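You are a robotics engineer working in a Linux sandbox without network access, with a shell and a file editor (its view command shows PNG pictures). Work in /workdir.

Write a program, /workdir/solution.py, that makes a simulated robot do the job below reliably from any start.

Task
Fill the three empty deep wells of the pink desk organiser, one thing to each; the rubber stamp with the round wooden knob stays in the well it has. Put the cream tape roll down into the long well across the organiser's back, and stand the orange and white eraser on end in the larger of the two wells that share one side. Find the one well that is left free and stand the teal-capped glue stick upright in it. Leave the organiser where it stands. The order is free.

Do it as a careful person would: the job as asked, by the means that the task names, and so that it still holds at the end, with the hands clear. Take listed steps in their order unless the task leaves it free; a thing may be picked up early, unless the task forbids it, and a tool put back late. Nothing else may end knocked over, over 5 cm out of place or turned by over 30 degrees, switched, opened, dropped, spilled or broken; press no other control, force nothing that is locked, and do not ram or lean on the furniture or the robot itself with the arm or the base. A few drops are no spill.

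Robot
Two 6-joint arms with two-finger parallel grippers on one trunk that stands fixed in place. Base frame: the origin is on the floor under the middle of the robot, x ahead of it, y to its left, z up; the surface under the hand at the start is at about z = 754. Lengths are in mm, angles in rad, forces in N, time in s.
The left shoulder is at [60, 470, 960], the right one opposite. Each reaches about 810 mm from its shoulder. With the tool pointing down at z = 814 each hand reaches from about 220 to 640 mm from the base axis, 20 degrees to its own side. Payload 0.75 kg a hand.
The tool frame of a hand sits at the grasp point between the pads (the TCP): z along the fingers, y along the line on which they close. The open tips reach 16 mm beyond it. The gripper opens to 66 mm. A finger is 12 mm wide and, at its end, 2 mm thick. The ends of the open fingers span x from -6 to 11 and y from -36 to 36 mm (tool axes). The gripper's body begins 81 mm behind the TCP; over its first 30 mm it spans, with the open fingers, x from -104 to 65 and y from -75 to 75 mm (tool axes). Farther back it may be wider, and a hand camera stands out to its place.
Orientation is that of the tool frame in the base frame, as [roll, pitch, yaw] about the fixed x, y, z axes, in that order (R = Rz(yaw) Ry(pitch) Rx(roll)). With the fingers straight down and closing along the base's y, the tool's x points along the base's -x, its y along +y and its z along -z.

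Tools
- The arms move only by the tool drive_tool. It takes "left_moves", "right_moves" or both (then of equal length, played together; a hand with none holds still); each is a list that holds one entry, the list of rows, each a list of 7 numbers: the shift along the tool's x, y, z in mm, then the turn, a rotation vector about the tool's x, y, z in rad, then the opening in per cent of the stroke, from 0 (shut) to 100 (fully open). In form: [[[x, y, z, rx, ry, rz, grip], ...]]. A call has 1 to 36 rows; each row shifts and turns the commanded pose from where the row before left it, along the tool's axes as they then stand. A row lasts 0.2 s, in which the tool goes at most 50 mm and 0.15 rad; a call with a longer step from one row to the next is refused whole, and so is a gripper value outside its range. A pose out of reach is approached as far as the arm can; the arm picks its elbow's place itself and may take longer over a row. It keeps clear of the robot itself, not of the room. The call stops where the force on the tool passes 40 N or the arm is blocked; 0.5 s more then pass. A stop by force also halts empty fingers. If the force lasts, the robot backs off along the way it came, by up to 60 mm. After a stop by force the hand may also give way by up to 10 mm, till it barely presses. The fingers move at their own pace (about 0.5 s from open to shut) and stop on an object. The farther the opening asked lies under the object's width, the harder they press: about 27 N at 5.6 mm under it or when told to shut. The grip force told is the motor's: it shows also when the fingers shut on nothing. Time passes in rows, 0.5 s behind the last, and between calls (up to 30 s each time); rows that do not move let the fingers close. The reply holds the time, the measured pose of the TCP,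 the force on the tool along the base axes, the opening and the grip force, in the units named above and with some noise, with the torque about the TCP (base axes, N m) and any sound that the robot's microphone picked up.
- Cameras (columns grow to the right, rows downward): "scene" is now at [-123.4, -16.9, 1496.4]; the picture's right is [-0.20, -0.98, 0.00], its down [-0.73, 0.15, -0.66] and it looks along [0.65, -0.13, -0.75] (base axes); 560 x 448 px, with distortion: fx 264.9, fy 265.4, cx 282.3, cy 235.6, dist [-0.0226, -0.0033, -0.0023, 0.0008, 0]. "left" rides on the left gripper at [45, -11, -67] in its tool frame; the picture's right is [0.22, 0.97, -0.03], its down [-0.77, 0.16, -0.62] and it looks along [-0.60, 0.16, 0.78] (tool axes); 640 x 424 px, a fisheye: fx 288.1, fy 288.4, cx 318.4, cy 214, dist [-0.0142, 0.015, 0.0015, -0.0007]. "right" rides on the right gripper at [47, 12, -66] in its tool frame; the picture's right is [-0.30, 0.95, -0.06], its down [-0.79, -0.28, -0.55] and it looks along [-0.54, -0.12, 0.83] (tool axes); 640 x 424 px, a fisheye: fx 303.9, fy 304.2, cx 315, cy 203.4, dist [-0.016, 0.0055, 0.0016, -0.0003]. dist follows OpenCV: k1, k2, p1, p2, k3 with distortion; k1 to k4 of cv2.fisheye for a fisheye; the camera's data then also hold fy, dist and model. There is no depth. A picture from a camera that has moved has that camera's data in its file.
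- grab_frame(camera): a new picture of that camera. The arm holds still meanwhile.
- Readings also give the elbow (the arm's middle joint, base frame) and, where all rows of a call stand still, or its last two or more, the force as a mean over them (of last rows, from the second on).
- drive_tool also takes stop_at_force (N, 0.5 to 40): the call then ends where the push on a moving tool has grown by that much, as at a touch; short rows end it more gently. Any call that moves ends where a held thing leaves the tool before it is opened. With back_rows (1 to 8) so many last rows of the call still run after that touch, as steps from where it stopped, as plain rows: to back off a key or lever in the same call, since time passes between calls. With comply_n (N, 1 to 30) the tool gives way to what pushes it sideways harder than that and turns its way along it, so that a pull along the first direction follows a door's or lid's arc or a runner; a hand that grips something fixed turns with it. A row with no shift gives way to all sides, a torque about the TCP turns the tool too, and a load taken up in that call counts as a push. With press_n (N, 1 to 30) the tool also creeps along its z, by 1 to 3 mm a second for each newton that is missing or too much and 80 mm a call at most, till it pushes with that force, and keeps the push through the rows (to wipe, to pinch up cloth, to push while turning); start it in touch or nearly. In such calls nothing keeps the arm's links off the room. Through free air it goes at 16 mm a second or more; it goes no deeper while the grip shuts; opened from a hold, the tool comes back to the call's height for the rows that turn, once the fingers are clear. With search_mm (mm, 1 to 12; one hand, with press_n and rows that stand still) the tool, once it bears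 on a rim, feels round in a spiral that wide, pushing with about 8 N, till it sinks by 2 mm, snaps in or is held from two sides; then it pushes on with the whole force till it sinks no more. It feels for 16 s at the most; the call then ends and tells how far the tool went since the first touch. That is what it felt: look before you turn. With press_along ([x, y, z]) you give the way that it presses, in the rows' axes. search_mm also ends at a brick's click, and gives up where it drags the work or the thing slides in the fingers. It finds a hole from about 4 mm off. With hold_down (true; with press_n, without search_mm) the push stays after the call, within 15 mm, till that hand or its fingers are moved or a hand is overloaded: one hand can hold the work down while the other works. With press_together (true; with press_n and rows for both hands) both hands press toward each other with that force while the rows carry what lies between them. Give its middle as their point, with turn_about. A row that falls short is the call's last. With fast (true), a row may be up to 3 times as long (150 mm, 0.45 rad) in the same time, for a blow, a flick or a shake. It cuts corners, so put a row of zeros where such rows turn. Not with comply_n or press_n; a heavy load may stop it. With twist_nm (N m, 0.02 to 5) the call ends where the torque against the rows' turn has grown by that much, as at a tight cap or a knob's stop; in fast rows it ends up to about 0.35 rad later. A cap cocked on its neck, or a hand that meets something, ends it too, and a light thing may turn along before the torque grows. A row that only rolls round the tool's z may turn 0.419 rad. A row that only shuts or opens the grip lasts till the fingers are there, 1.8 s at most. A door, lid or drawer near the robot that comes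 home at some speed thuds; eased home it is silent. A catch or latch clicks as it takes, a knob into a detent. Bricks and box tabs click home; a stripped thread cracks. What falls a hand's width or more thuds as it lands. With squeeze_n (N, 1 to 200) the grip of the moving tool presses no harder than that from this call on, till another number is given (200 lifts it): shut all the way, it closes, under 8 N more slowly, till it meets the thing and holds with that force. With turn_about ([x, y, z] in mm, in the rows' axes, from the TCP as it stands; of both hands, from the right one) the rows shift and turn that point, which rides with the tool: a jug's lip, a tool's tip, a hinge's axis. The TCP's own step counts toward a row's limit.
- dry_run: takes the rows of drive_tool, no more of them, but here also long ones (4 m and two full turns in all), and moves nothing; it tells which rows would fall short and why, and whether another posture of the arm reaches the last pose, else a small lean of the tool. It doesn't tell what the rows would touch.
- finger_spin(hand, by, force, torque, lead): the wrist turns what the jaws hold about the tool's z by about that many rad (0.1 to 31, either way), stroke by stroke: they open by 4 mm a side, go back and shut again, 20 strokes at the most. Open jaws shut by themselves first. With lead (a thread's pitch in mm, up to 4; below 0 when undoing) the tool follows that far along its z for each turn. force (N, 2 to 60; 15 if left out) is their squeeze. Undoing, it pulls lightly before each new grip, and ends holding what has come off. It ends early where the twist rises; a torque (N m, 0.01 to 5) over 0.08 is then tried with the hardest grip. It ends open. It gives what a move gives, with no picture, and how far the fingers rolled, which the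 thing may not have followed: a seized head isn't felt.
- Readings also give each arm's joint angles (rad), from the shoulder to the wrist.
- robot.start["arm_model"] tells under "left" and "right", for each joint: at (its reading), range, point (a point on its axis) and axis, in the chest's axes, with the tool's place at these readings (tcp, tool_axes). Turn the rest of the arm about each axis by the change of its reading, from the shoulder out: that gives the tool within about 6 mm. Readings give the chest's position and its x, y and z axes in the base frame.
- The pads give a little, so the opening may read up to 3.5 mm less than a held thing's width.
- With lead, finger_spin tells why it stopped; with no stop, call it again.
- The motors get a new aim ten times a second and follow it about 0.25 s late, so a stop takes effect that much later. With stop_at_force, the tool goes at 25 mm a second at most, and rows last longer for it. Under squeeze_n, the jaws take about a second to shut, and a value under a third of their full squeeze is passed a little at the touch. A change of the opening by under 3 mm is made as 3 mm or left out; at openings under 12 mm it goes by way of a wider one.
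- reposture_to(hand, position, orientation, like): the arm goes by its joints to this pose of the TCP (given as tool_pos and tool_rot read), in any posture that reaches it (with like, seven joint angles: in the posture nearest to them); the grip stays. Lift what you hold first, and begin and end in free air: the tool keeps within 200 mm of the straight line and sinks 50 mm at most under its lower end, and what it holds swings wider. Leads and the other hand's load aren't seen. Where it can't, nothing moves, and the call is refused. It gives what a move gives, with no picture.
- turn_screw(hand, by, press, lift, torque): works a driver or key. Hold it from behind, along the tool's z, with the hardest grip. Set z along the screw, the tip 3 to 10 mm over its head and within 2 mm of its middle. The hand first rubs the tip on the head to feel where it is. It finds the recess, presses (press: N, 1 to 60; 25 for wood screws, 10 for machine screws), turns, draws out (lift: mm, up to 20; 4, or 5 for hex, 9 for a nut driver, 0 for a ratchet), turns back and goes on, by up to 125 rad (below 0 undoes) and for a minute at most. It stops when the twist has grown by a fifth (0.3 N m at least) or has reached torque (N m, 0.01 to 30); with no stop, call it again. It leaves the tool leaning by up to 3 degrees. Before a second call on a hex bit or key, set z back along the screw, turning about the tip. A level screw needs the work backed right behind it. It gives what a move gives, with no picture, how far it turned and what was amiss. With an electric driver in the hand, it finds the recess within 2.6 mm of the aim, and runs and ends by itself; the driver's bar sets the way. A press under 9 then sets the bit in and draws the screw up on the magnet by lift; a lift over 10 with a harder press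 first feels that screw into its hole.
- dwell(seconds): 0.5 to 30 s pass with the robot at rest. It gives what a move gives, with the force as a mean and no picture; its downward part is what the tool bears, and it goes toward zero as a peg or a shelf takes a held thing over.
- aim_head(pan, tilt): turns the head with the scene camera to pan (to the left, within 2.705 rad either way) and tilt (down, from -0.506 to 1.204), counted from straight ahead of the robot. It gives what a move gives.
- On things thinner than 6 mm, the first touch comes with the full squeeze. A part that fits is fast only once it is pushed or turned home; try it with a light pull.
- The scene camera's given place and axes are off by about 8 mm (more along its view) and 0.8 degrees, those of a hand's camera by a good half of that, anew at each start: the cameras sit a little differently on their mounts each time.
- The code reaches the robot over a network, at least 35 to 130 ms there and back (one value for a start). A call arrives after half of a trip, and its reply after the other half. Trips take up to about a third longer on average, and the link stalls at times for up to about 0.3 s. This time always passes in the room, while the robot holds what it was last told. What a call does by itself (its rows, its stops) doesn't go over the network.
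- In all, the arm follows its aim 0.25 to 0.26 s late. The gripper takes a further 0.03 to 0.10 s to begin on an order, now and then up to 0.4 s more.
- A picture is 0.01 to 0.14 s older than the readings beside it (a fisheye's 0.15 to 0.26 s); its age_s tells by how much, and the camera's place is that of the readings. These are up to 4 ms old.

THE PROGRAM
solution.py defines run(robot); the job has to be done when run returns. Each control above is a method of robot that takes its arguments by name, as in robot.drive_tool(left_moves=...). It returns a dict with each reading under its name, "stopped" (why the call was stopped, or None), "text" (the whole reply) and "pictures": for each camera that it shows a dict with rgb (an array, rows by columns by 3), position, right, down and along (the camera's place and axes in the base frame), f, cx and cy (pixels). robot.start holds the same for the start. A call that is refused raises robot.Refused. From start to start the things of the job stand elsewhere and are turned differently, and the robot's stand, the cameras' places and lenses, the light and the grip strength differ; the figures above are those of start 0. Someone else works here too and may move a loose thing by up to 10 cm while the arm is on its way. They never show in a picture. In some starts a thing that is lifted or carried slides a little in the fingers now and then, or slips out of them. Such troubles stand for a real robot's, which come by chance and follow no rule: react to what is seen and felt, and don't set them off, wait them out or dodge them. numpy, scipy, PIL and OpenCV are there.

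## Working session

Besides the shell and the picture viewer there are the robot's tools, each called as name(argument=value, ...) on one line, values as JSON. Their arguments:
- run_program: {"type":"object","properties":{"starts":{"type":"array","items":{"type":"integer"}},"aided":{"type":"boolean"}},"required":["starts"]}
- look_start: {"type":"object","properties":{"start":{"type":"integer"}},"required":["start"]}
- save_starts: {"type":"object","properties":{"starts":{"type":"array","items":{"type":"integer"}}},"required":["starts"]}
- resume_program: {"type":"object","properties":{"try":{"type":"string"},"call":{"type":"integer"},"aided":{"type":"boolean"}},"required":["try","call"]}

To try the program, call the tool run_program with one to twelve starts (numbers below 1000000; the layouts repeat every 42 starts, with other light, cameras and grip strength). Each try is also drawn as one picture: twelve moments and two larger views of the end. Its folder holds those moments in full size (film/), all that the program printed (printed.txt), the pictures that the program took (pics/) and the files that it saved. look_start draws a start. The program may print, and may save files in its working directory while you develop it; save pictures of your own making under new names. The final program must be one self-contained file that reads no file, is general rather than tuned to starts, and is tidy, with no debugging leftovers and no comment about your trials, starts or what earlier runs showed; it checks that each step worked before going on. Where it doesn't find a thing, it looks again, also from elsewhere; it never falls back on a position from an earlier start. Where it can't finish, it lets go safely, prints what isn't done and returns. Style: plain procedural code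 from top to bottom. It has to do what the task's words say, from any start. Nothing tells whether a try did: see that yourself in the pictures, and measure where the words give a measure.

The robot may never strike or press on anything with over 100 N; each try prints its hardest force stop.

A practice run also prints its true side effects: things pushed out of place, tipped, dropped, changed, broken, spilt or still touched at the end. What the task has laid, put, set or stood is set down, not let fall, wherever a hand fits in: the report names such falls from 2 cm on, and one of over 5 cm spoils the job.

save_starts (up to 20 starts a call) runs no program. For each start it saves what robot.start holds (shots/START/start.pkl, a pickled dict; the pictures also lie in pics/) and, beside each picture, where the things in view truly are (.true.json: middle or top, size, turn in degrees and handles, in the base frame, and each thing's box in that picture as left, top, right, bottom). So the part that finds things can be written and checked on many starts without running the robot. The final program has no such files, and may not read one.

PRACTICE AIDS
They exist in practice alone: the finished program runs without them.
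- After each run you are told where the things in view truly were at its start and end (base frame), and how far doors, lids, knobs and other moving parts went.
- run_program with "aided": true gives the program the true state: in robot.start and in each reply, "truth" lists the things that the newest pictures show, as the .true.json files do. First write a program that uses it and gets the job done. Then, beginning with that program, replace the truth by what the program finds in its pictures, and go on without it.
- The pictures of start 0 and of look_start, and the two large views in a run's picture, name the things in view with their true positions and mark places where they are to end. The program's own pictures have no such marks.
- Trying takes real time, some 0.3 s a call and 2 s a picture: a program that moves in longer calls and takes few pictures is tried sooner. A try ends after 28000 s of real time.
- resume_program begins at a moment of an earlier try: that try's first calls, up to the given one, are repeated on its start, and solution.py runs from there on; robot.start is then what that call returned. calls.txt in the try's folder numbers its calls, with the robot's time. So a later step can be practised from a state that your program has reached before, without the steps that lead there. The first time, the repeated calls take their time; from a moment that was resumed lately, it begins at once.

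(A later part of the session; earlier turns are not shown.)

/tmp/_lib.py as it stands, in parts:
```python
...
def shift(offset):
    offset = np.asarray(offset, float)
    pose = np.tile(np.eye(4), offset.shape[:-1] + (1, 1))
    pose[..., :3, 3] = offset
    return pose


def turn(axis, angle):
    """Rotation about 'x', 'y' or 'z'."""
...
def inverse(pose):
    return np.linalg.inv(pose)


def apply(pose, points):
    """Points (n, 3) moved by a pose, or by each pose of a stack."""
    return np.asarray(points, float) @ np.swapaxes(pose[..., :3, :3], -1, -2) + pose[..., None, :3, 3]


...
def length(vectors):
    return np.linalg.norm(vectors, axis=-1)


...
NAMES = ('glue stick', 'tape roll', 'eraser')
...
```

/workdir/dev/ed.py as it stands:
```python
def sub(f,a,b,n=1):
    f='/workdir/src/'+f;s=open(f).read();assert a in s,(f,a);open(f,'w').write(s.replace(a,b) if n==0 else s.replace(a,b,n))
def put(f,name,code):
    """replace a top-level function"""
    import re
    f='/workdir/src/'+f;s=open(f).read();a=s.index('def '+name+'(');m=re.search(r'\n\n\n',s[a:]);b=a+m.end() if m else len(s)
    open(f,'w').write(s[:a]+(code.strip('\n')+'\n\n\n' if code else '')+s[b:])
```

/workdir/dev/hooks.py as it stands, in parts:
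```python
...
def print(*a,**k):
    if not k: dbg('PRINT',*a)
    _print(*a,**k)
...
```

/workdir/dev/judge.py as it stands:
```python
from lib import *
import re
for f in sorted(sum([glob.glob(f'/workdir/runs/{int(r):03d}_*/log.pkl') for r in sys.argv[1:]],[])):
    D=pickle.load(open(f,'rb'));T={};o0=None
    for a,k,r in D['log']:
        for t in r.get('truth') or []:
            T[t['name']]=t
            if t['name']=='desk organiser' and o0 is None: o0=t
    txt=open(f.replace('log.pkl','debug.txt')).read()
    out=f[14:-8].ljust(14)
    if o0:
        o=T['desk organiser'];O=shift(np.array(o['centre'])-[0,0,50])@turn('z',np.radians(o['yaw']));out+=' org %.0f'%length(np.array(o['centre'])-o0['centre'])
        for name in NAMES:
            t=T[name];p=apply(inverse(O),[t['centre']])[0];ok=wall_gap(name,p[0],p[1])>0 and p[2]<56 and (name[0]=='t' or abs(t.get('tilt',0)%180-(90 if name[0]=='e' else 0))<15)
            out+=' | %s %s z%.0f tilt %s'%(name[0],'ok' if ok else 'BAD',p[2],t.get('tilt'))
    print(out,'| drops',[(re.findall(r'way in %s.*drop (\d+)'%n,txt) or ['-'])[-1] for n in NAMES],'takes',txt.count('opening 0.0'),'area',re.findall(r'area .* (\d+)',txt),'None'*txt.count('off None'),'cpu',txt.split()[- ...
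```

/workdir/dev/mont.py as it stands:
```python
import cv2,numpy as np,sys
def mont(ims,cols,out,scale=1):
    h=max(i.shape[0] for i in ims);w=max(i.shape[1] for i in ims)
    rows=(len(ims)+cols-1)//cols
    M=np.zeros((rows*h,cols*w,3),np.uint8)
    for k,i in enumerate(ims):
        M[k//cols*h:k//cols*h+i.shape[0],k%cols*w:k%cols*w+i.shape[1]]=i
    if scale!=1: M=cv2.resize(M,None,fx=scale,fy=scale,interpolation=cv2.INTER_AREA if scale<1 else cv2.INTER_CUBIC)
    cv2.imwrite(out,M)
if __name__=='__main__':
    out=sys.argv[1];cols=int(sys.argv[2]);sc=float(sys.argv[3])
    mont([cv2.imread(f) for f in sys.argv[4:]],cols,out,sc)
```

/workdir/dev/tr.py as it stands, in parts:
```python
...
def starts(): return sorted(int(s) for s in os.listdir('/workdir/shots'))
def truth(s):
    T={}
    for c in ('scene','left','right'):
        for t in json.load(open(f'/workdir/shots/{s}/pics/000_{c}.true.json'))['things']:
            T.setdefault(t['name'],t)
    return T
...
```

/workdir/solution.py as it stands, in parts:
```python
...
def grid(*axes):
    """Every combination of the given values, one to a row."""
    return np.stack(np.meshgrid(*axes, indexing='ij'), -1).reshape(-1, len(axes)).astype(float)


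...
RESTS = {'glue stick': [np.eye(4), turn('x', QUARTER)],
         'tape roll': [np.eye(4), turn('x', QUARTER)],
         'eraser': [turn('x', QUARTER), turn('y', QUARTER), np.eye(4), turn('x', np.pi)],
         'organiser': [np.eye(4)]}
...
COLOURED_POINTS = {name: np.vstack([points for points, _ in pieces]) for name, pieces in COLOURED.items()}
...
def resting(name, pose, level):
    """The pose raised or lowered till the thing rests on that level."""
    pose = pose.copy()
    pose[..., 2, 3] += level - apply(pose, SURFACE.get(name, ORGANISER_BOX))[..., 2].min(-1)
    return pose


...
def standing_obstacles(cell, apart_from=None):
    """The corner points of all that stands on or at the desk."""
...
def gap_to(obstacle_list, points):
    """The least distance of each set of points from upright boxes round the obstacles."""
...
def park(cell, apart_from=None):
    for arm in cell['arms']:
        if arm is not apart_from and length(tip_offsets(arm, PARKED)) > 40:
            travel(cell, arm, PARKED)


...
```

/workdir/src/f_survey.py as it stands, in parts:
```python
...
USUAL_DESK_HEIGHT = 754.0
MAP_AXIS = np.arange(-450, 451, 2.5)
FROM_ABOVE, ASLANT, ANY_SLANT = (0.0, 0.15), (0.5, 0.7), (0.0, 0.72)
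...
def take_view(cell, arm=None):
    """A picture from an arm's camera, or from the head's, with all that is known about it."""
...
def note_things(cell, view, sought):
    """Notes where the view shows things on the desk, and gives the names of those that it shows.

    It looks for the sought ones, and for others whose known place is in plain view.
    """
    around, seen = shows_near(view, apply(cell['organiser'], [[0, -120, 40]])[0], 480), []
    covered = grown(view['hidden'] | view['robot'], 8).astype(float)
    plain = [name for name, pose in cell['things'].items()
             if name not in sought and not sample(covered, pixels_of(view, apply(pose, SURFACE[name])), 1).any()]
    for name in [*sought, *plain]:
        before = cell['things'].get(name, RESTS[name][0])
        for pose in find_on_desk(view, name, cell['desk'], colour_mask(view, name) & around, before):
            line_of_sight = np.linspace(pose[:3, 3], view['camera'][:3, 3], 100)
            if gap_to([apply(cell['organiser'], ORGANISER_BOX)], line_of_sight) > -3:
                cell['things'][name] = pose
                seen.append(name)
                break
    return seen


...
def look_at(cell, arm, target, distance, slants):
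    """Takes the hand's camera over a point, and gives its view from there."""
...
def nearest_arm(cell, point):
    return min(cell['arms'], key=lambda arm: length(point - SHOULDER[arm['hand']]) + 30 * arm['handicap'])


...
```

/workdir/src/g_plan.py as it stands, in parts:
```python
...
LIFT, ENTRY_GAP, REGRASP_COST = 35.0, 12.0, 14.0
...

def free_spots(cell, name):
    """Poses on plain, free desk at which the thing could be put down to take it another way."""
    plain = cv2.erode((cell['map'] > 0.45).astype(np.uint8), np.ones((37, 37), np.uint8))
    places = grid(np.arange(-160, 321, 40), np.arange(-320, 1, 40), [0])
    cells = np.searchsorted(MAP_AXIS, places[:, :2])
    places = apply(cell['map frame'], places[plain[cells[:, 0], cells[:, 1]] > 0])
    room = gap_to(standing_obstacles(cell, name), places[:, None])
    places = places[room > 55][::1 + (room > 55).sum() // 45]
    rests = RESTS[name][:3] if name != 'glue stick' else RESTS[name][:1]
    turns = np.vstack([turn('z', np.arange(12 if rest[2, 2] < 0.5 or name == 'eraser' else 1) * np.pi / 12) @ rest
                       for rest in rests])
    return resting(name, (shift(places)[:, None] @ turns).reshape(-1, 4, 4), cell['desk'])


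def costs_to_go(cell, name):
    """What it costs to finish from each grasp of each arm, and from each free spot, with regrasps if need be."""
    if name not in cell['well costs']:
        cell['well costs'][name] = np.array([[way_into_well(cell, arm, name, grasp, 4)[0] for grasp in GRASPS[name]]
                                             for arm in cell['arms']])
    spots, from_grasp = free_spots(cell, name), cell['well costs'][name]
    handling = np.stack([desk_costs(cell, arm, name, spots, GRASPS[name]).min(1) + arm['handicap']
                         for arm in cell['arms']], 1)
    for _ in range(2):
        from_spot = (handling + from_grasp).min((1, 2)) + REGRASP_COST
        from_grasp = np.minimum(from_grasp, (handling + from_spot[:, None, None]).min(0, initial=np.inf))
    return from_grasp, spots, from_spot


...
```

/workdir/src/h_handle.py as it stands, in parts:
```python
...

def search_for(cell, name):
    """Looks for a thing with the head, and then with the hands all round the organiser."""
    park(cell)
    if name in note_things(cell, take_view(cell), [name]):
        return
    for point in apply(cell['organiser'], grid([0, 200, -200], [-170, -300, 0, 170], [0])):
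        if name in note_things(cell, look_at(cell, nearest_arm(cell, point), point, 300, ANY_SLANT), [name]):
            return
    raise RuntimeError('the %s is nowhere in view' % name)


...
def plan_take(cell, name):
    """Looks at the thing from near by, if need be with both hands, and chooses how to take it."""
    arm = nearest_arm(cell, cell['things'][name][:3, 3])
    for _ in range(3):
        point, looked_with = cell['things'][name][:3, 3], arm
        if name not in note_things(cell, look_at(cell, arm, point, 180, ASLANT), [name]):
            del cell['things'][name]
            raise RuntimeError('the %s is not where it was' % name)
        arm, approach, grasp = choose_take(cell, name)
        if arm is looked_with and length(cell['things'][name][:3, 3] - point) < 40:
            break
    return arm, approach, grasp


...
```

View /tmp/m.png

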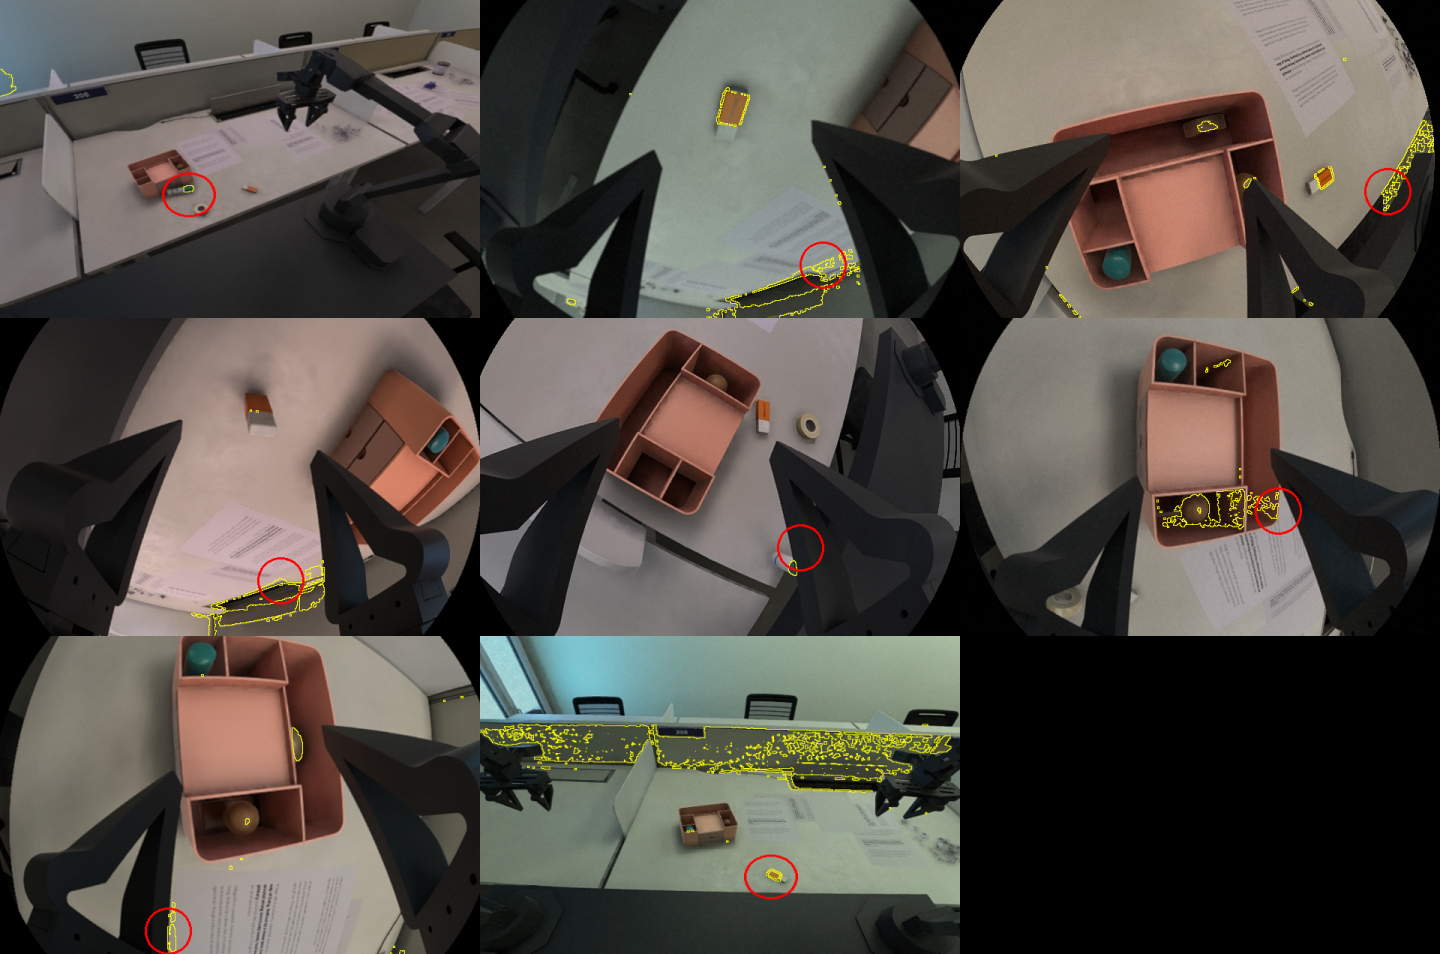

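```bash
cd /workdir/dev && export OMP_NUM_THREADS=1 && cat tr.py | head -30; cat > t2.py <<'E'
from lib import *
R={n:[] for n in NAMES};names=set()
for s in starts():
    T=truth(s);names|=set(T)
    o=T['desk organiser'];O=shift(np.array(o['centre'])-[0,0,50])@turn('z',np.radians(o['yaw']))
    for n in NAMES:
        if n in T: R[n].append(apply(inverse(O),[T[n]['centre']])[0])
print(names)
for n in NAMES:
    P=np.array(R[n]);print(n,len(P),P.min(0).round(),P.max(0).round(),length(P[:,:2]-[0,-120]).max(),length(P[:,:2]-[50,-170]).max())
E
python3 t2.py
```

```text
import json,pickle,numpy as np,os,glob
def starts(): return sorted(int(s) for s in os.listdir('/workdir/shots'))
def truth(s):
    T={}
    for c in ('scene','left','right'):
        for t in json.load(open(f'/workdir/shots/{s}/pics/000_{c}.true.json'))['things']:
            T.setdefault(t['name'],t)
    return T
def start(s): return pickle.load(open(f'/workdir/shots/{s}/start.pkl','rb'))
if __name__=='__main__':
    names={}
    rel={}
    for s in starts():
        T=truth(s);d=start(s)
        for n,t in T.items(): names.setdefault(n,set()).add((tuple(t.get('size',[])),t.get('tilt')))
        if 'desk organiser' not in T: print(s,'no org',{n:t.get('centre') for n,t in T.items()}); continue
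        o=T['desk organiser'];a=np.radians(o['yaw']);R=np.array([[np.cos(a),np.sin(a)],[-np.sin(a),np.cos(a)]])
        f=lambda n:np.round(R@(np.array(T[n].get('centre',T[n].get('top'))[:2])-o['centre'][:2])).astype(int).tolist() if n in T else None
        for n in T:
            if 'well' in n or 'stamp' in n or 'tray' in n: rel.setdefault(n,[]).append(f(n)+[T[n].get('centre',T[n].get('top'))[2]-o['foot_top_z'][0]])
        g=lambda n:[int(x) for x in T[n]['centre'][:2]] if n in T else None
        print(s,g('desk organiser'),int(o['yaw']),int(o['foot_top_z'][0]),'T',g('tape roll'),f('tape roll'),'G',g('glue stick'),f('glue stick'),'E',g('eraser'),f('eraser'))
    print(names)
    for n in rel: print(n,np.mean(rel[n],0),np.std(rel[n],0),len(rel[n]))
def org_pose(s):
    from base import frame,rz
    T=truth(s);w=T['pink organiser small well'];R=rz(np.radians(w['yaw']))
    c=np.array(w['top'])-R@[-73.5,-52.4,4]
    if 'desk organiser' in T: c[:2]=T['desk organiser']['centre'][:2]
    return frame(R,c)Traceback (most recent call last):
  File "/workdir/dev/t2.py", line 5, in <module>
    o=T['desk organiser'];O=shift(np.array(o['centre'])-[0,0,50])@turn('z',np.radians(o['yaw']))
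      ~^^^^^^^^^^^^^^^^^^
KeyError: 'desk organiser'
```

```bash
cd /workdir/dev && export OMP_NUM_THREADS=1 && sed -i "s/    o=T\['desk organiser'\]/    if 'desk organiser' not in T: continue\n    o=T['desk organiser']/" t2.py && python3 t2.py; python3 tr.py | head -44 | cut -c1-150
```

```text
{'pink organiser square well', 'upper drawer of the pink organiser', 'pink organiser long well', 'tape roll', 'printed sheet', 'glue stick', 'pink organiser small well', 'lower drawer of the pink organiser', 'desk organiser', 'eraser', 'rubber stamp'}
glue stick 55 [-288. -330.   48.] [ 52. -19.  49.] 287.9056491235427 339.72030896228426
tape roll 55 [-120. -321.    8.] [ 164. -118.    8.] 237.04007670307544 169.50262012711516
eraser 55 [  53. -312.    5.] [321. -28.   6.] 338.3553361476296 276.95073211815406
0 [568, 57] -95 754 T [286, 107] [-25, -285] G [446, 67] [1, -122] E [441, -141] [208, -109]
1 [506, 173] -80 756 T [352, 74] [71, -169] G [320, 284] [-142, -164] E [443, -49] [208, -101]
2 [545, 10] -97 742 T [384, 68] [-38, -167] G [330, 84] [-47, -222] E [400, -180] [206, -121]
3 [600, 146] -66 744 T [335, -47] [69, -321] G [374, 73] [-25, -236] E [455, -220] [275, -281]
4 [534, 129] -84 753 T [361, 162] [-51, -169] G [423, 140] [-23, -109] E [296, -10] [113, -251]
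5 [507, 18] -89 754 T [379, 10] [6, -128] G [273, 142] [-128, -232] E [311, -190] [205, -200]
6 [451, -6] -83 743 T [273, -115] [86, -190] G [250, 206] [-235, -174] E [382, -200] [184, -92]
7 [591, 85] -66 746 T [462, 17] [10, -146] G [364, 172] [-172, -172] E [349, -139] [106, -312]
8 [460, 32] -79 757 T [271, 117] [-120, -169] G [319, 47] [-42, -136] E [265, -85] [78, -214]
9 [673, 151] -62 752 T [507, 26] [32, -205] G [526, 195] [-108, -109] E [557, -225] [278, -279]
10 [556, -37] -83 746 T [335, -92] [28, -226] G [274, -20] [-51, -278] E [349, -314] [250, -239]
11 [536, 23] -74 743 T [313, -34] [-7, -230] G [387, 32] [-50, -141] E [414, -67] [53, -142]
12 [601, 52] -104 743 T [279, -37] [164, -291] G [284, 77] [52, -314] E [287, -167] [288, -252]
13 [548, -2] -84 745 T [422, -14] [-1, -127] G [307, 112] [-139, -228] E [397, -161] [142, -167]
14 [508, 368] -59 758 T [430, 211] [94, -148] G [346, 265] [5, -192] E [479, -24] [321, -227]
15 [542, -37] -85 751 T [307, -15] [-42, -232] G [385, 238] [-288, -132] E [382, -214] [162, -175]
16 [537, 69] -91 750 T [260, 60] [14, -277] G [440, 198] [-127, -99] E [378, -191] [263, -154]
17 [418, 106] -66 744 T [233, 14] [9, -206] G [319, 260] [-181, -28] E [257, -80] [104, -223]
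18 [454, 60] -99 748 T [311, 135] [-52, -153] G [220, 96] [1, -237] E [263, -166] [253, -153]
19 [494, -58] -97 745 T [215, -32] [8, -280] G [292, 68] [-100, -216] E [260, -213] [182, -213]
20 [494, 134] -67 754 T [357, 62] [13, -154] G [316, 183] [-115, -145] E [339, -53] [112, -216]
21 [529, 43] -108 749 T [336, -15] [115, -166] G [408, 62] [19, -121] E [390, -106] [185, -86]
22 [120, 1000] 9 760 T [167, 748] [7, -256] G [111, 812] [-38, -184] E [429, 774] [270, -272]
23 [538, -59] -88 746 T [343, 50] [-116, -191] G [405, 187] [-250, -124] E [232, -235] [165, -312]
24 no org {'tape roll': [218.0, 711.0, 766.0], 'glue stick': [116.0, 796.0, 807.0], 'pink organiser small well': None, 'eraser': [351.0, 718.0, 764.0]
25 [538, 98] -106 745 T [285, 160] [10, -260] G [382, 113] [29, -154] E [336, -102] [248, -139]
26 [480, 22] -91 756 T [273, 15] [11, -207] G [296, 173] [-148, -187] E [325, -40] [65, -154]
27 [590, -107] -108 742 T [460, -96] [30, -127] G [301, 70] [-79, -330] E [374, -167] [124, -187]
28 [532, 34] -109 741 T [399, 114] [-32, -152] G [407, 224] [-139, -180] E [384, -178] [249, -71]
29 [546, 60] -100 745 T [282, 97] [9, -266] G [304, 177] [-73, -259] E [365, -181] [269, -136]
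30 [460, 44] -70 743 T [348, -112] [108, -159] G [240, 31] [-63, -211] E [327, -187] [172, -204]
31 [527, 7] -113 742 T [349, -79] [149, -130] G [266, 104] [13, -278] E [435, -137] [168, -28]
32 [511, 178] -85 757 T [313, 11] [149, -212] G [245, 255] [-100, -258] E [401, 60] [108, -120]
33 [501, -41] -91 740 T [358, -72] [33, -142] G [348, 192] [-230, -157] E [269, -100] [63, -231]
34 [470, 132] -96 757 T [319, 185] [-37, -156] G [396, 265] [-125, -87] E [265, 49] [104, -195]
35 [506, -16] -108 741 T [274, 102] [-41, -257] G [238, 201] [-124, -322] E [318, -195] [228, -123]
36 [504, 15] -76 741 T [386, -13] [-1, -121] G [439, 196] [-191, -19] E [326, -267] [231, -241]
37 [517, 142] -91 752 T [393, 70] [74, -123] G [408, 260] [-116, -111] E [254, -129] [276, -258]
38 [531, 58] -113 749 T [370, 65] [56, -151] G [253, 132] [41, -285] E [237, -13] [180, -243]
39 [413, 65] -107 759 T [239, -11] [124, -144] G [263, 165] [-52, -173] E [278, -155] [250, -65]
40 [498, 105] -101 743 T [308, -14] [153, -164] G [329, 153] [-15, -175] E [288, -177] [317, -152]
41 [585, -14] -98 754 T [460, -53] [56, -118] G [332, 119] [-96, -269] E [410, -148] [157, -155]
42 [568, 56] -95 754 T [286, 107] [-26, -285] G [446, 67] [0, -122] E [441, -141] [207, -109]
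43 [506, 173] -80 756 T [352, 74] [71, -169] G [320, 284] [-142, -164] E [443, -49] [208, -101]
```

```bash
cd /workdir/dev && export OMP_NUM_THREADS=1 && cat > e1.py <<'E'
from ed import *
sub('f_survey.py','''np.linspace(pose[:3, 3], view['camera'][:3, 3], 100)''','''np.linspace(apply(pose, COLOURED_POINTS[name]).mean(0), view['camera'][:3, 3], 100)''')
put('h_handle.py','search_for','''
def shows_on_desk(cell, arm, name):
    """Looks at the thing's place from near by and then from farther off; forgets the place if it is empty."""
    for distance in (180, 290):
        if name in note_things(cell, look_at(cell, arm, cell['things'][name][:3, 3], distance, ASLANT), [name]):
            return True
    del cell['things'][name]
    return False


def search_for(cell, name):
    """Looks for a thing with the head, and then with the hands all round the organiser."""
    park(cell)
    for point in [None, *apply(cell['organiser'], grid([0, 200, -200], [-170, -300, 0, 170], [0]))]:
        view = take_view(cell) if point is None else look_at(cell, nearest_arm(cell, point), point, 300, ANY_SLANT)
        if name in note_things(cell, view, [name]):
            if shows_on_desk(cell, nearest_arm(cell, cell['things'][name][:3, 3]), name):
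                return
    raise RuntimeError('the %s is nowhere in view' % name)
''')
sub('h_handle.py','''        if name not in note_things(cell, look_at(cell, arm, point, 180, ASLANT), [name]):
            del cell['things'][name]
''','''        if not shows_on_desk(cell, arm, name):
''')
put('g_plan.py','free_spots','''
def edge_distance(cell, places):
    """How far places lie inside the plain part of the desk that has been seen."""
    distances = cv2.distanceTransform((cell['map'] > 0.45).astype(np.uint8), cv2.DIST_L2, 5) * MAP_STEP
    rows, columns = np.searchsorted(MAP_AXIS, apply(inverse(cell['map frame']), places)[:, :2]).T
    return distances[rows, columns]


def free_spots(cell, name):
    """Poses on plain, free desk at which the thing could be put down to take it another way."""
    places = apply(cell['map frame'], grid(np.arange(-160, 321, 40), np.arange(-320, 1, 40), [0]))
    places = places[(edge_distance(cell, places) > 45) & (gap_to(standing_obstacles(cell, name), places[:, None]) > 55)]
    rests = RESTS[name][:3] if name != 'glue stick' else RESTS[name][:1]
    turns = np.vstack([turn('z', np.arange(12 if rest[2, 2] < 0.5 or name == 'eraser' else 1) * np.pi / 12) @ rest
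                       for rest in rests])
    return resting(name, (shift(places[::1 + len(places) // 45])[:, None] @ turns).reshape(-1, 4, 4), cell['desk'])
''')
sub('g_plan.py','''    for _ in range(2):
        from_spot = (handling + from_grasp).min((1, 2)) + REGRASP_COST
''','''    regrasping = REGRASP_COST + 0.08 * np.maximum(100 - edge_distance(cell, spots[:, :3, 3]), 0)
    for _ in range(2):
        from_spot = (handling + from_grasp).min((1, 2)) + regrasping
''')
sub('f_survey.py','''MAP_AXIS = np.arange(-450, 451, 2.5)''','''MAP_STEP = 2.5
MAP_AXIS = np.arange(-180, 181) * MAP_STEP''')
E
python3 e1.py; cd ..; bash build.sh dev; python3 -c "import ast;ast.parse(open('solution.py').read())"
```

```text
1701 solution.py
```

run_program(starts=[38,39,40,41,96,111,113,84,51,107], aided=true)

```text
start 38: the program ran to its end; ended at 422 s after 175 calls; force stops 0; side effects: none; picture: runs/016_start38/film.png
truly, at the start (base frame, mm): tape roll middle [370.0, 65.0, 757.0], turned 41.0 degrees; glue stick middle [253.0, 132.0, 797.0], turned -31.0 degrees; pink organiser small well top [512.0, 147.0, 753.0], turned -113.0 degrees; eraser middle [237.0, -13.0, 755.0], turned 119.0 degrees; rubber stamp middle [481.0, 0.0, 792.0], turned -23.0 degrees; upper drawer of the pink organiser middle [500.0, 72.0, 805.0], slid to 0.0 (shut 0.0, open 72.0); desk organiser middle [531.0, 58.0, 799.0], turned -113.0 degrees; lower drawer of the pink organiser middle [500.0, 72.0, 765.0], slid to 0.0 (shut 0.0, open 72.0)
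truly, at the end (base frame, mm): glue stick middle [513.0, 146.0, 801.0], turned 141.0 degrees; pink organiser small well top [512.0, 146.0, 753.0], turned -113.0 degrees; eraser middle [551.0, 134.0, 784.0], turned -3.0 degrees; pink organiser square well top [556.0, 128.0, 753.0], turned -113.0 degrees
truly, parts that move: upper drawer of the pink organiser slides from 0 (shut) to 72 (open) mm: 0 at the start, 0 to 0 on the way, 0 at the end; lower drawer of the pink organiser slides from 0 (shut) to 72 (open) mm: 0 at the start, 0 to 0 on the way, 0 at the end

start 39: the program ran to its end; ended at 429 s after 197 calls; force stops 0; side effects: none; picture: runs/016_start39/film.png
truly, at the start (base frame, mm): tape roll middle [239.0, -11.0, 767.0], turned -105.0 degrees; glue stick middle [263.0, 165.0, 807.0], turned -36.0 degrees; pink organiser small well top [384.0, 151.0, 763.0], turned -107.0 degrees; eraser middle [278.0, -155.0, 765.0], turned -123.0 degrees; rubber stamp middle [370.0, 2.0, 802.0], turned -17.0 degrees; upper drawer of the pink organiser middle [381.0, 75.0, 815.0], slid to 0.0 (shut 0.0, open 72.0); desk organiser middle [413.0, 65.0, 809.0], turned -107.0 degrees; lower drawer of the pink organiser middle [381.0, 75.0, 776.0], slid to 0.0 (shut 0.0, open 72.0); printed sheet middle [608.0, -220.0, 760.0], its own corners [[453.0, -125.0, 759.0], [466.0, -334.0, 761.0], [762.0, -315.0, 768.0], [749.0, -107.0, 759.0]], 100% lying open
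truly, at the end (base frame, mm): tape roll middle [481.0, 87.0, 788.0], turned -109.0 degrees; pink organiser long well top [460.0, 53.0, 763.0], turned -108.0 degrees; glue stick middle [388.0, 158.0, 811.0], turned -45.0 degrees; pink organiser small well top [387.0, 153.0, 763.0], turned -108.0 degrees; eraser middle [432.0, 139.0, 794.0], turned -34.0 degrees
truly, parts that move: upper drawer of the pink organiser slides from 0 (shut) to 72 (open) mm: 0 at the start, 0 to 0 on the way, 0 at the end; lower drawer of the pink organiser slides from 0 (shut) to 72 (open) mm: 0 at the start, 0 to 0 on the way, 0 at the end

start 40: the program ran to its end; ended at 325 s after 138 calls; force stops 0; side effects: none; picture: runs/016_start40/film.png
truly, at the start (base frame, mm): tape roll middle [308.0, -14.0, 751.0], turned 2.0 degrees; glue stick middle [329.0, 153.0, 791.0], turned -160.0 degrees; pink organiser small well top [461.0, 188.0, 747.0], turned -101.0 degrees; eraser middle [288.0, -177.0, 748.0], turned 84.0 degrees; upper drawer of the pink organiser middle [465.0, 112.0, 799.0], slid to 0.0 (shut 0.0, open 72.0); desk organiser middle [498.0, 105.0, 793.0], turned -101.0 degrees; lower drawer of the pink organiser middle [465.0, 112.0, 759.0], slid to 0.0 (shut 0.0, open 72.0); rubber stamp middle [462.0, 38.0, 786.0], turned -11.0 degrees
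truly, at the end (base frame, mm): tape roll middle [549.0, 89.0, 771.0], turned -95.0 degrees; pink organiser long well top [548.0, 96.0, 747.0], turned -100.0 degrees; glue stick middle [461.0, 185.0, 795.0], turned -167.0 degrees; pink organiser small well top [461.0, 186.0, 747.0], turned -100.0 degrees; eraser middle [507.0, 178.0, 778.0], turned 162.0 degrees
truly, parts that move: upper drawer of the pink organiser slides from 0 (shut) to 72 (open) mm: 0 at the start, 0 to 0 on the way, 0 at the end; lower drawer of the pink organiser slides from 0 (shut) to 72 (open) mm: 0 at the start, 0 to 0 on the way, 0 at the end

start 41: the program ran to its end; ended at 446 s after 195 calls; force stops 0; side effects: none; picture: runs/016_start41/film.png
truly, at the start (base frame, mm): tape roll middle [460.0, -53.0, 762.0], turned 70.0 degrees; glue stick middle [332.0, 119.0, 803.0], turned 41.0 degrees; pink organiser small well top [543.0, 66.0, 758.0], turned -98.0 degrees; eraser middle [410.0, -148.0, 760.0], turned -142.0 degrees; upper drawer of the pink organiser middle [552.0, -9.0, 810.0], slid to 0.0 (shut 0.0, open 72.0); lower drawer of the pink organiser middle [552.0, -9.0, 771.0], slid to 0.0 (shut 0.0, open 72.0); rubber stamp middle [554.0, -83.0, 797.0], turned -8.0 degrees; desk organiser middle [585.0, -14.0, 804.0], turned -98.0 degrees
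truly, at the end (base frame, mm): tape roll middle [627.0, -89.0, 783.0], turned 67.0 degrees; pink organiser long well top [632.0, -19.0, 758.0], turned -98.0 degrees; glue stick middle [541.0, 65.0, 807.0], turned 11.0 degrees; pink organiser small well top [543.0, 69.0, 758.0], turned -98.0 degrees; eraser middle [597.0, 53.0, 789.0], turned 176.0 degrees; pink organiser square well top [590.0, 62.0, 758.0], turned -98.0 degrees
truly, parts that move: upper drawer of the pink organiser slides from 0 (shut) to 72 (open) mm: 0 at the start, 0 to 0 on the way, 0 at the end; lower drawer of the pink organiser slides from 0 (shut) to 72 (open) mm: 0 at the start, 0 to 0 on the way, 0 at the end

start 96: the program ran to its end; ended at 378 s after 151 calls; force stops 0; side effects: none; picture: runs/016_start96/film.png
truly, at the start (base frame, mm): tape roll middle [279.0, -37.0, 751.0], turned 23.0 degrees; glue stick middle [284.0, 77.0, 791.0], turned -107.0 degrees; pink organiser small well top [568.0, 136.0, 747.0], turned -104.0 degrees; eraser middle [287.0, -167.0, 749.0], turned -167.0 degrees; upper drawer of the pink organiser middle [569.0, 60.0, 799.0], slid to 0.0 (shut 0.0, open 72.0); rubber stamp middle [563.0, -14.0, 786.0], turned -14.0 degrees; lower drawer of the pink organiser middle [569.0, 60.0, 760.0], slid to 0.0 (shut 0.0, open 72.0); desk organiser middle [601.0, 52.0, 793.0], turned -104.0 degrees
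truly, at the end (base frame, mm): tape roll middle [655.0, 95.0, 772.0], turned -117.0 degrees; pink organiser long well top [648.0, 41.0, 747.0], turned -104.0 degrees; glue stick middle [567.0, 133.0, 795.0], turned -131.0 degrees; pink organiser small well top [568.0, 136.0, 747.0], turned -104.0 degrees; eraser middle [614.0, 125.0, 778.0], turned -28.0 degrees
truly, parts that move: upper drawer of the pink organiser slides from 0 (shut) to 72 (open) mm: 0 at the start, 0 to 0 on the way, 0 at the end; lower drawer of the pink organiser slides from 0 (shut) to 72 (open) mm: 0 at the start, 0 to 0 on the way, 0 at the end

start 111: the program ran to its end; ended at 428 s after 181 calls; force stops 0; side effects: none; picture: runs/016_start111/film.png
truly, at the start (base frame, mm): tape roll middle [460.0, -96.0, 750.0], turned 147.0 degrees; glue stick middle [301.0, 70.0, 790.0], turned 116.0 degrees; pink organiser small well top [564.0, -21.0, 746.0], turned -109.0 degrees; eraser middle [374.0, -168.0, 748.0], turned -37.0 degrees; upper drawer of the pink organiser middle [558.0, -96.0, 798.0], slid to 0.0 (shut 0.0, open 72.0); rubber stamp middle [546.0, -169.0, 785.0], turned -19.0 degrees; lower drawer of the pink organiser middle [558.0, -96.0, 759.0], slid to 0.0 (shut 0.0, open 72.0); desk organiser middle [590.0, -107.0, 792.0], turned -109.0 degrees
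truly, at the end (base frame, mm): glue stick middle [566.0, -20.0, 794.0], turned -103.0 degrees; pink organiser small well top [564.0, -21.0, 746.0], turned -108.0 degrees
truly, parts that move: upper drawer of the pink organiser slides from 0 (shut) to 72 (open) mm: 0 at the start, 0 to 0 on the way, 0 at the end; lower drawer of the pink organiser slides from 0 (shut) to 72 (open) mm: 0 at the start, 0 to 0 on the way, 0 at the end
Setback: the left hand is held back.

start 113: the program ran to its end; ended at 353 s after 150 calls; force stops 0; side effects: none; picture: runs/016_start113/film.png
truly, at the start (base frame, mm): tape roll middle [282.0, 97.0, 753.0], turned -20.0 degrees; glue stick middle [304.0, 177.0, 793.0], turned -25.0 degrees; pink organiser small well top [507.0, 142.0, 749.0], turned -100.0 degrees; eraser middle [365.0, -181.0, 751.0], turned 102.0 degrees; rubber stamp middle [512.0, -8.0, 788.0], turned -10.0 degrees; upper drawer of the pink organiser middle [513.0, 66.0, 801.0], slid to 0.0 (shut 0.0, open 72.0); desk organiser middle [546.0, 60.0, 795.0], turned -100.0 degrees; lower drawer of the pink organiser middle [513.0, 66.0, 761.0], slid to 0.0 (shut 0.0, open 72.0)
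truly, at the end (base frame, mm): tape roll middle [598.0, 54.0, 774.0], turned 68.0 degrees; glue stick middle [511.0, 133.0, 797.0], turned 107.0 degrees; pink organiser small well top [507.0, 142.0, 749.0], turned -100.0 degrees; eraser middle [565.0, 136.0, 780.0], turned 161.0 degrees; pink organiser square well top [554.0, 133.0, 749.0], turned -100.0 degrees
truly, parts that move: upper drawer of the pink organiser slides from 0 (shut) to 72 (open) mm: 0 at the start, 0 to 0 on the way, 0 at the end; lower drawer of the pink organiser slides from 0 (shut) to 72 (open) mm: 0 at the start, 0 to 0 on the way, 0 at the end

start 84: the program ran to its end; ended at 370 s after 170 calls; force stops 0; side effects: none; picture: runs/016_start84/film.png
truly, at the start (base frame, mm): tape roll middle [286.0, 107.0, 762.0], turned 156.0 degrees; glue stick middle [446.0, 67.0, 802.0], turned -37.0 degrees; pink organiser small well top [522.0, 134.0, 758.0], turned -95.0 degrees; eraser middle [441.0, -141.0, 760.0], turned -117.0 degrees; upper drawer of the pink organiser middle [535.0, 59.0, 810.0], slid to 0.0 (shut 0.0, open 72.0); rubber stamp middle [540.0, -14.0, 797.0], turned -5.0 degrees; lower drawer of the pink organiser middle [535.0, 59.0, 770.0], slid to 0.0 (shut 0.0, open 72.0); desk organiser middle [568.0, 56.0, 804.0], turned -95.0 degrees
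truly, at the end (base frame, mm): tape roll middle [625.0, 123.0, 783.0], turned -106.0 degrees; pink organiser long well top [615.0, 54.0, 758.0], turned -95.0 degrees; glue stick middle [521.0, 137.0, 806.0], turned -49.0 degrees; pink organiser small well top [521.0, 136.0, 758.0], turned -95.0 degrees; eraser middle [567.0, 129.0, 789.0], turned 157.0 degrees
truly, parts that move: upper drawer of the pink organiser slides from 0 (shut) to 72 (open) mm: 0 at the start, 0 to 0 on the way, 0 at the end; lower drawer of the pink organiser slides from 0 (shut) to 72 (open) mm: 0 at the start, 0 to 0 on the way, 0 at the end

start 51: the program ran to its end; ended at 407 s after 179 calls; force stops 0; side effects: none; picture: runs/016_start51/film.png
truly, at the start (base frame, mm): tape roll middle [507.0, 26.0, 760.0], turned -54.0 degrees; glue stick middle [526.0, 195.0, 801.0], turned 1.0 degrees; pink organiser small well top [593.0, 192.0, 756.0], turned -63.0 degrees; eraser middle [557.0, -225.0, 758.0], turned -113.0 degrees; upper drawer of the pink organiser middle [644.0, 136.0, 808.0], slid to 0.0 (shut 0.0, open 72.0); rubber stamp middle [688.0, 76.0, 795.0], turned 27.0 degrees; lower drawer of the pink organiser middle [644.0, 136.0, 769.0], slid to 0.0 (shut 0.0, open 72.0)
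truly, at the end (base frame, mm): tape roll middle [690.0, 225.0, 781.0], turned 138.0 degrees; glue stick middle [591.0, 189.0, 805.0], turned -13.0 degrees; pink organiser small well top [591.0, 191.0, 756.0], turned -62.0 degrees; eraser middle [636.0, 208.0, 787.0], turned -167.0 degrees
truly, parts that move: upper drawer of the pink organiser slides from 0 (shut) to 72 (open) mm: 0 at the start, 0 to 0 on the way, 0 at the end; lower drawer of the pink organiser slides from 0 (shut) to 72 (open) mm: 0 at the start, 0 to 0 on the way, 0 at the end

start 107: the program ran to its end; ended at 408 s after 180 calls; force stops 0; side effects: none; picture: runs/016_start107/film.png
truly, at the start (base frame, mm): tape roll middle [343.0, 50.0, 754.0], turned -10.0 degrees; glue stick middle [405.0, 187.0, 794.0], turned 76.0 degrees; pink organiser small well top [483.0, 13.0, 750.0], turned -88.0 degrees; eraser middle [232.0, -235.0, 751.0], turned -75.0 degrees; rubber stamp middle [518.0, -133.0, 789.0], turned 2.0 degrees; upper drawer of the pink organiser middle [504.0, -60.0, 802.0], slid to 0.0 (shut 0.0, open 72.0); desk organiser middle [538.0, -59.0, 796.0], turned -88.0 degrees; lower drawer of the pink organiser middle [504.0, -60.0, 762.0], slid to 0.0 (shut 0.0, open 72.0); printed sheet middle [512.0, -344.0, 746.0], its own corners [[370.0, -229.0, 746.0], [357.0, -439.0, 747.0], [653.0, -457.0, 754.0], [667.0, -248.0, 746.0]], 100% lying open; printed sheet middle [582.0, -459.0, 746.0], its own corners [[463.0, -597.0, 746.0], [672.0, -618.0, 746.0], [701.0, -322.0, 746.0], [492.0, -301.0, 746.0]], 100% lying open
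truly, at the end (base frame, mm): tape roll middle [583.0, -117.0, 775.0], turned 81.0 degrees; glue stick middle [481.0, 14.0, 798.0], turned 16.0 degrees; pink organiser small well top [482.0, 15.0, 750.0], turned -88.0 degrees; eraser middle [538.0, 24.0, 781.0], turned -180.0 degrees; pink organiser square well top [529.0, 17.0, 750.0], turned -88.0 degrees
truly, parts that move: upper drawer of the pink organiser slides from 0 (shut) to 72 (open) mm: 0 at the start, 0 to 0 on the way, 0 at the end; lower drawer of the pink organiser slides from 0 (shut) to 72 (open) mm: 0 at the start, 0 to 0 on the way, 0 at the end
```

```bash
cd /workdir/dev && export OMP_NUM_THREADS=1 && python3 judge.py 16; grep -n -B14 -A12 "PRINT" ../runs/016_start111/debug.txt | cut -c1-170
```

```text
016_start107   org 3 | g ok z52 tilt 0 | t ok z29 tilt 90 | e ok z35 tilt 90 | drops ['14', '36', '22'] takes 5 area ['459', '280', '160']  cpu 34.6
016_start111   org 0 | g ok z52 tilt 0 | t ok z30 tilt 111 | e ok z35 tilt 90 | drops ['3', '33', '33'] takes 5 area ['443', '595', '132'] None cpu 38.2
016_start113   org 0 | g ok z52 tilt 0 | t ok z29 tilt 62 | e ok z35 tilt 90 | drops ['16', '47', '23'] takes 4 area ['452', '345', '157']  cpu 34.4
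016_start38    org 0 | g ok z52 tilt 0 | t ok z30 tilt 111 | e BAD z35 tilt 112 | drops ['10', '38', '21'] takes 5 area ['493', '416', '122']  cpu 41.0
016_start39    org 2 | g ok z52 tilt 0 | t ok z29 tilt 90 | e ok z35 tilt 90 | drops ['4', '19', '4'] takes 7 area ['462', '271', '142']  cpu 38.7
016_start40    org 2 | g ok z52 tilt 0 | t ok z28 tilt 54 | e ok z35 tilt 90 | drops ['5', '43', '2'] takes 4 area ['483', '453', '169']  cpu 33.4
016_start41    org 2 | g ok z53 tilt 0 | t ok z29 tilt 90 | e ok z35 tilt 90 | drops ['9', '47', '22'] takes 6 area ['453', '269', '153']  cpu 42.0
016_start51    org 2 | g ok z53 tilt 0 | t ok z29 tilt 90 | e ok z35 tilt 90 | drops ['14', '40', '16'] takes 5 area ['475', '419', '162']  cpu 29.9
016_start84    org 2 | g ok z52 tilt 0 | t ok z29 tilt 90 | e ok z35 tilt 90 | drops ['7', '42', '14'] takes 5 area ['481', '282', '171']  cpu 33.4
016_start96    org 1 | g ok z52 tilt 0 | t ok z29 tilt 90 | e ok z35 tilt 90 | drops ['10', '59', '19'] takes 4 area ['463', '249', '142']  cpu 28.3
18-[50] track desk [ 0.4  0.4 -1.4 -0.3] 0.67 sum 61
19-[51] opening 0.0 -> 23.2 33.1 []
20-[52] glide left calls 1 err [-0.8  0.6 -6.1] [ 7.5 -4.7 -4.8] F [-0.5, -0.8, -8.5] z 130.8 push 6.1
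21-[53] track tight [-0.  -0.1 -0.1 -0.   0.   0.1] 0.44 sum 18
22-[53] track wide [10.  -0.1 11.8 -0.1  3.7  0.2] 0.71 sum 50
23-[53] track wide [ 0.1 -0.  -0.1  0.   0.2 -0. ] 0.72 sum 51
24-[53] spot cost 37 [394.7  44.3 786.1] lean -49
25-[53] way in glue stick cost 6 lean -49 drop 3 at [-73.5 -52.6  55.9]
26-[57] track tight [ 0.9 -0.2 -0.  -0.2  0.3 -0.5] 0.74 sum 56
27-[57] track wide [ 0.9  0.   1.9  0.1 -0.6 -0.3] 0.76 sum 57
28-[57] organiser off 1.3
29-[58] glide left calls 1 err [ 1.3 -0.4  0.9] [-3.6 -3.6 -1.7] F [1.2, -2.1, 5.1] z 215.4 push 1.8
30-[60] HELD BACK
31-[60] glide left calls 2 err [ 2.3 -3.3 12.6] [  9.3 -31.4  20.6] F [3.7, -5.0, 5.9] z 194.4 push 0.9
32:[60] PRINT Setback: the left hand is held back.
33-[62] glide left calls 2 err [-0.4  0.1  3.5] [ 2.   0.4 -4.2] F [17.0, -22.7, -2.2] z 227.0 push 4.9
34-[63] track tight [ 1.3  0.1  0.6 -0.1  0.5 -0.2] 0.78 sum 56
35-[63] track wide [ 1.3  0.1  0.5  0.   0.9 -0.1] 0.79 sum 59
36-[63] spot cost 37 [394.7  44.3 786.1] lean -49
37-[63] way in glue stick cost 6 lean -49 drop 3 at [-73.4 -52.6  55.9]
38-[65] track tight [ 1.3  0.2  0.3  0.1  0.3 -0.1] 0.80 sum 60
39-[65] track wide [1.1 0.3 1.4 0.2 0.9 0. ] 0.79 sum 60
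40-[65] organiser off 0.1
41-[67] glide left calls 2 err [-1.  -0.2  0.3] [-5.3 -0.5 -4.5] F [-1.0, 2.6, 4.2] z 215.4 push 4.7
42-[68] glide left calls 1 err [ 0.4 -0.7  2. ] [ 4.  -2.5  1.8] F [0.8, -3.0, 5.0] z 194.4 push 2.3
43-[69] track tight [ 1.5  0.  -0.3 -0.  -0.3  0. ] 0.76 sum 56
44-[69] track wide [ 1.4  0.1  0.3  0.1  0.5 -0. ] 0.77 sum 57
```

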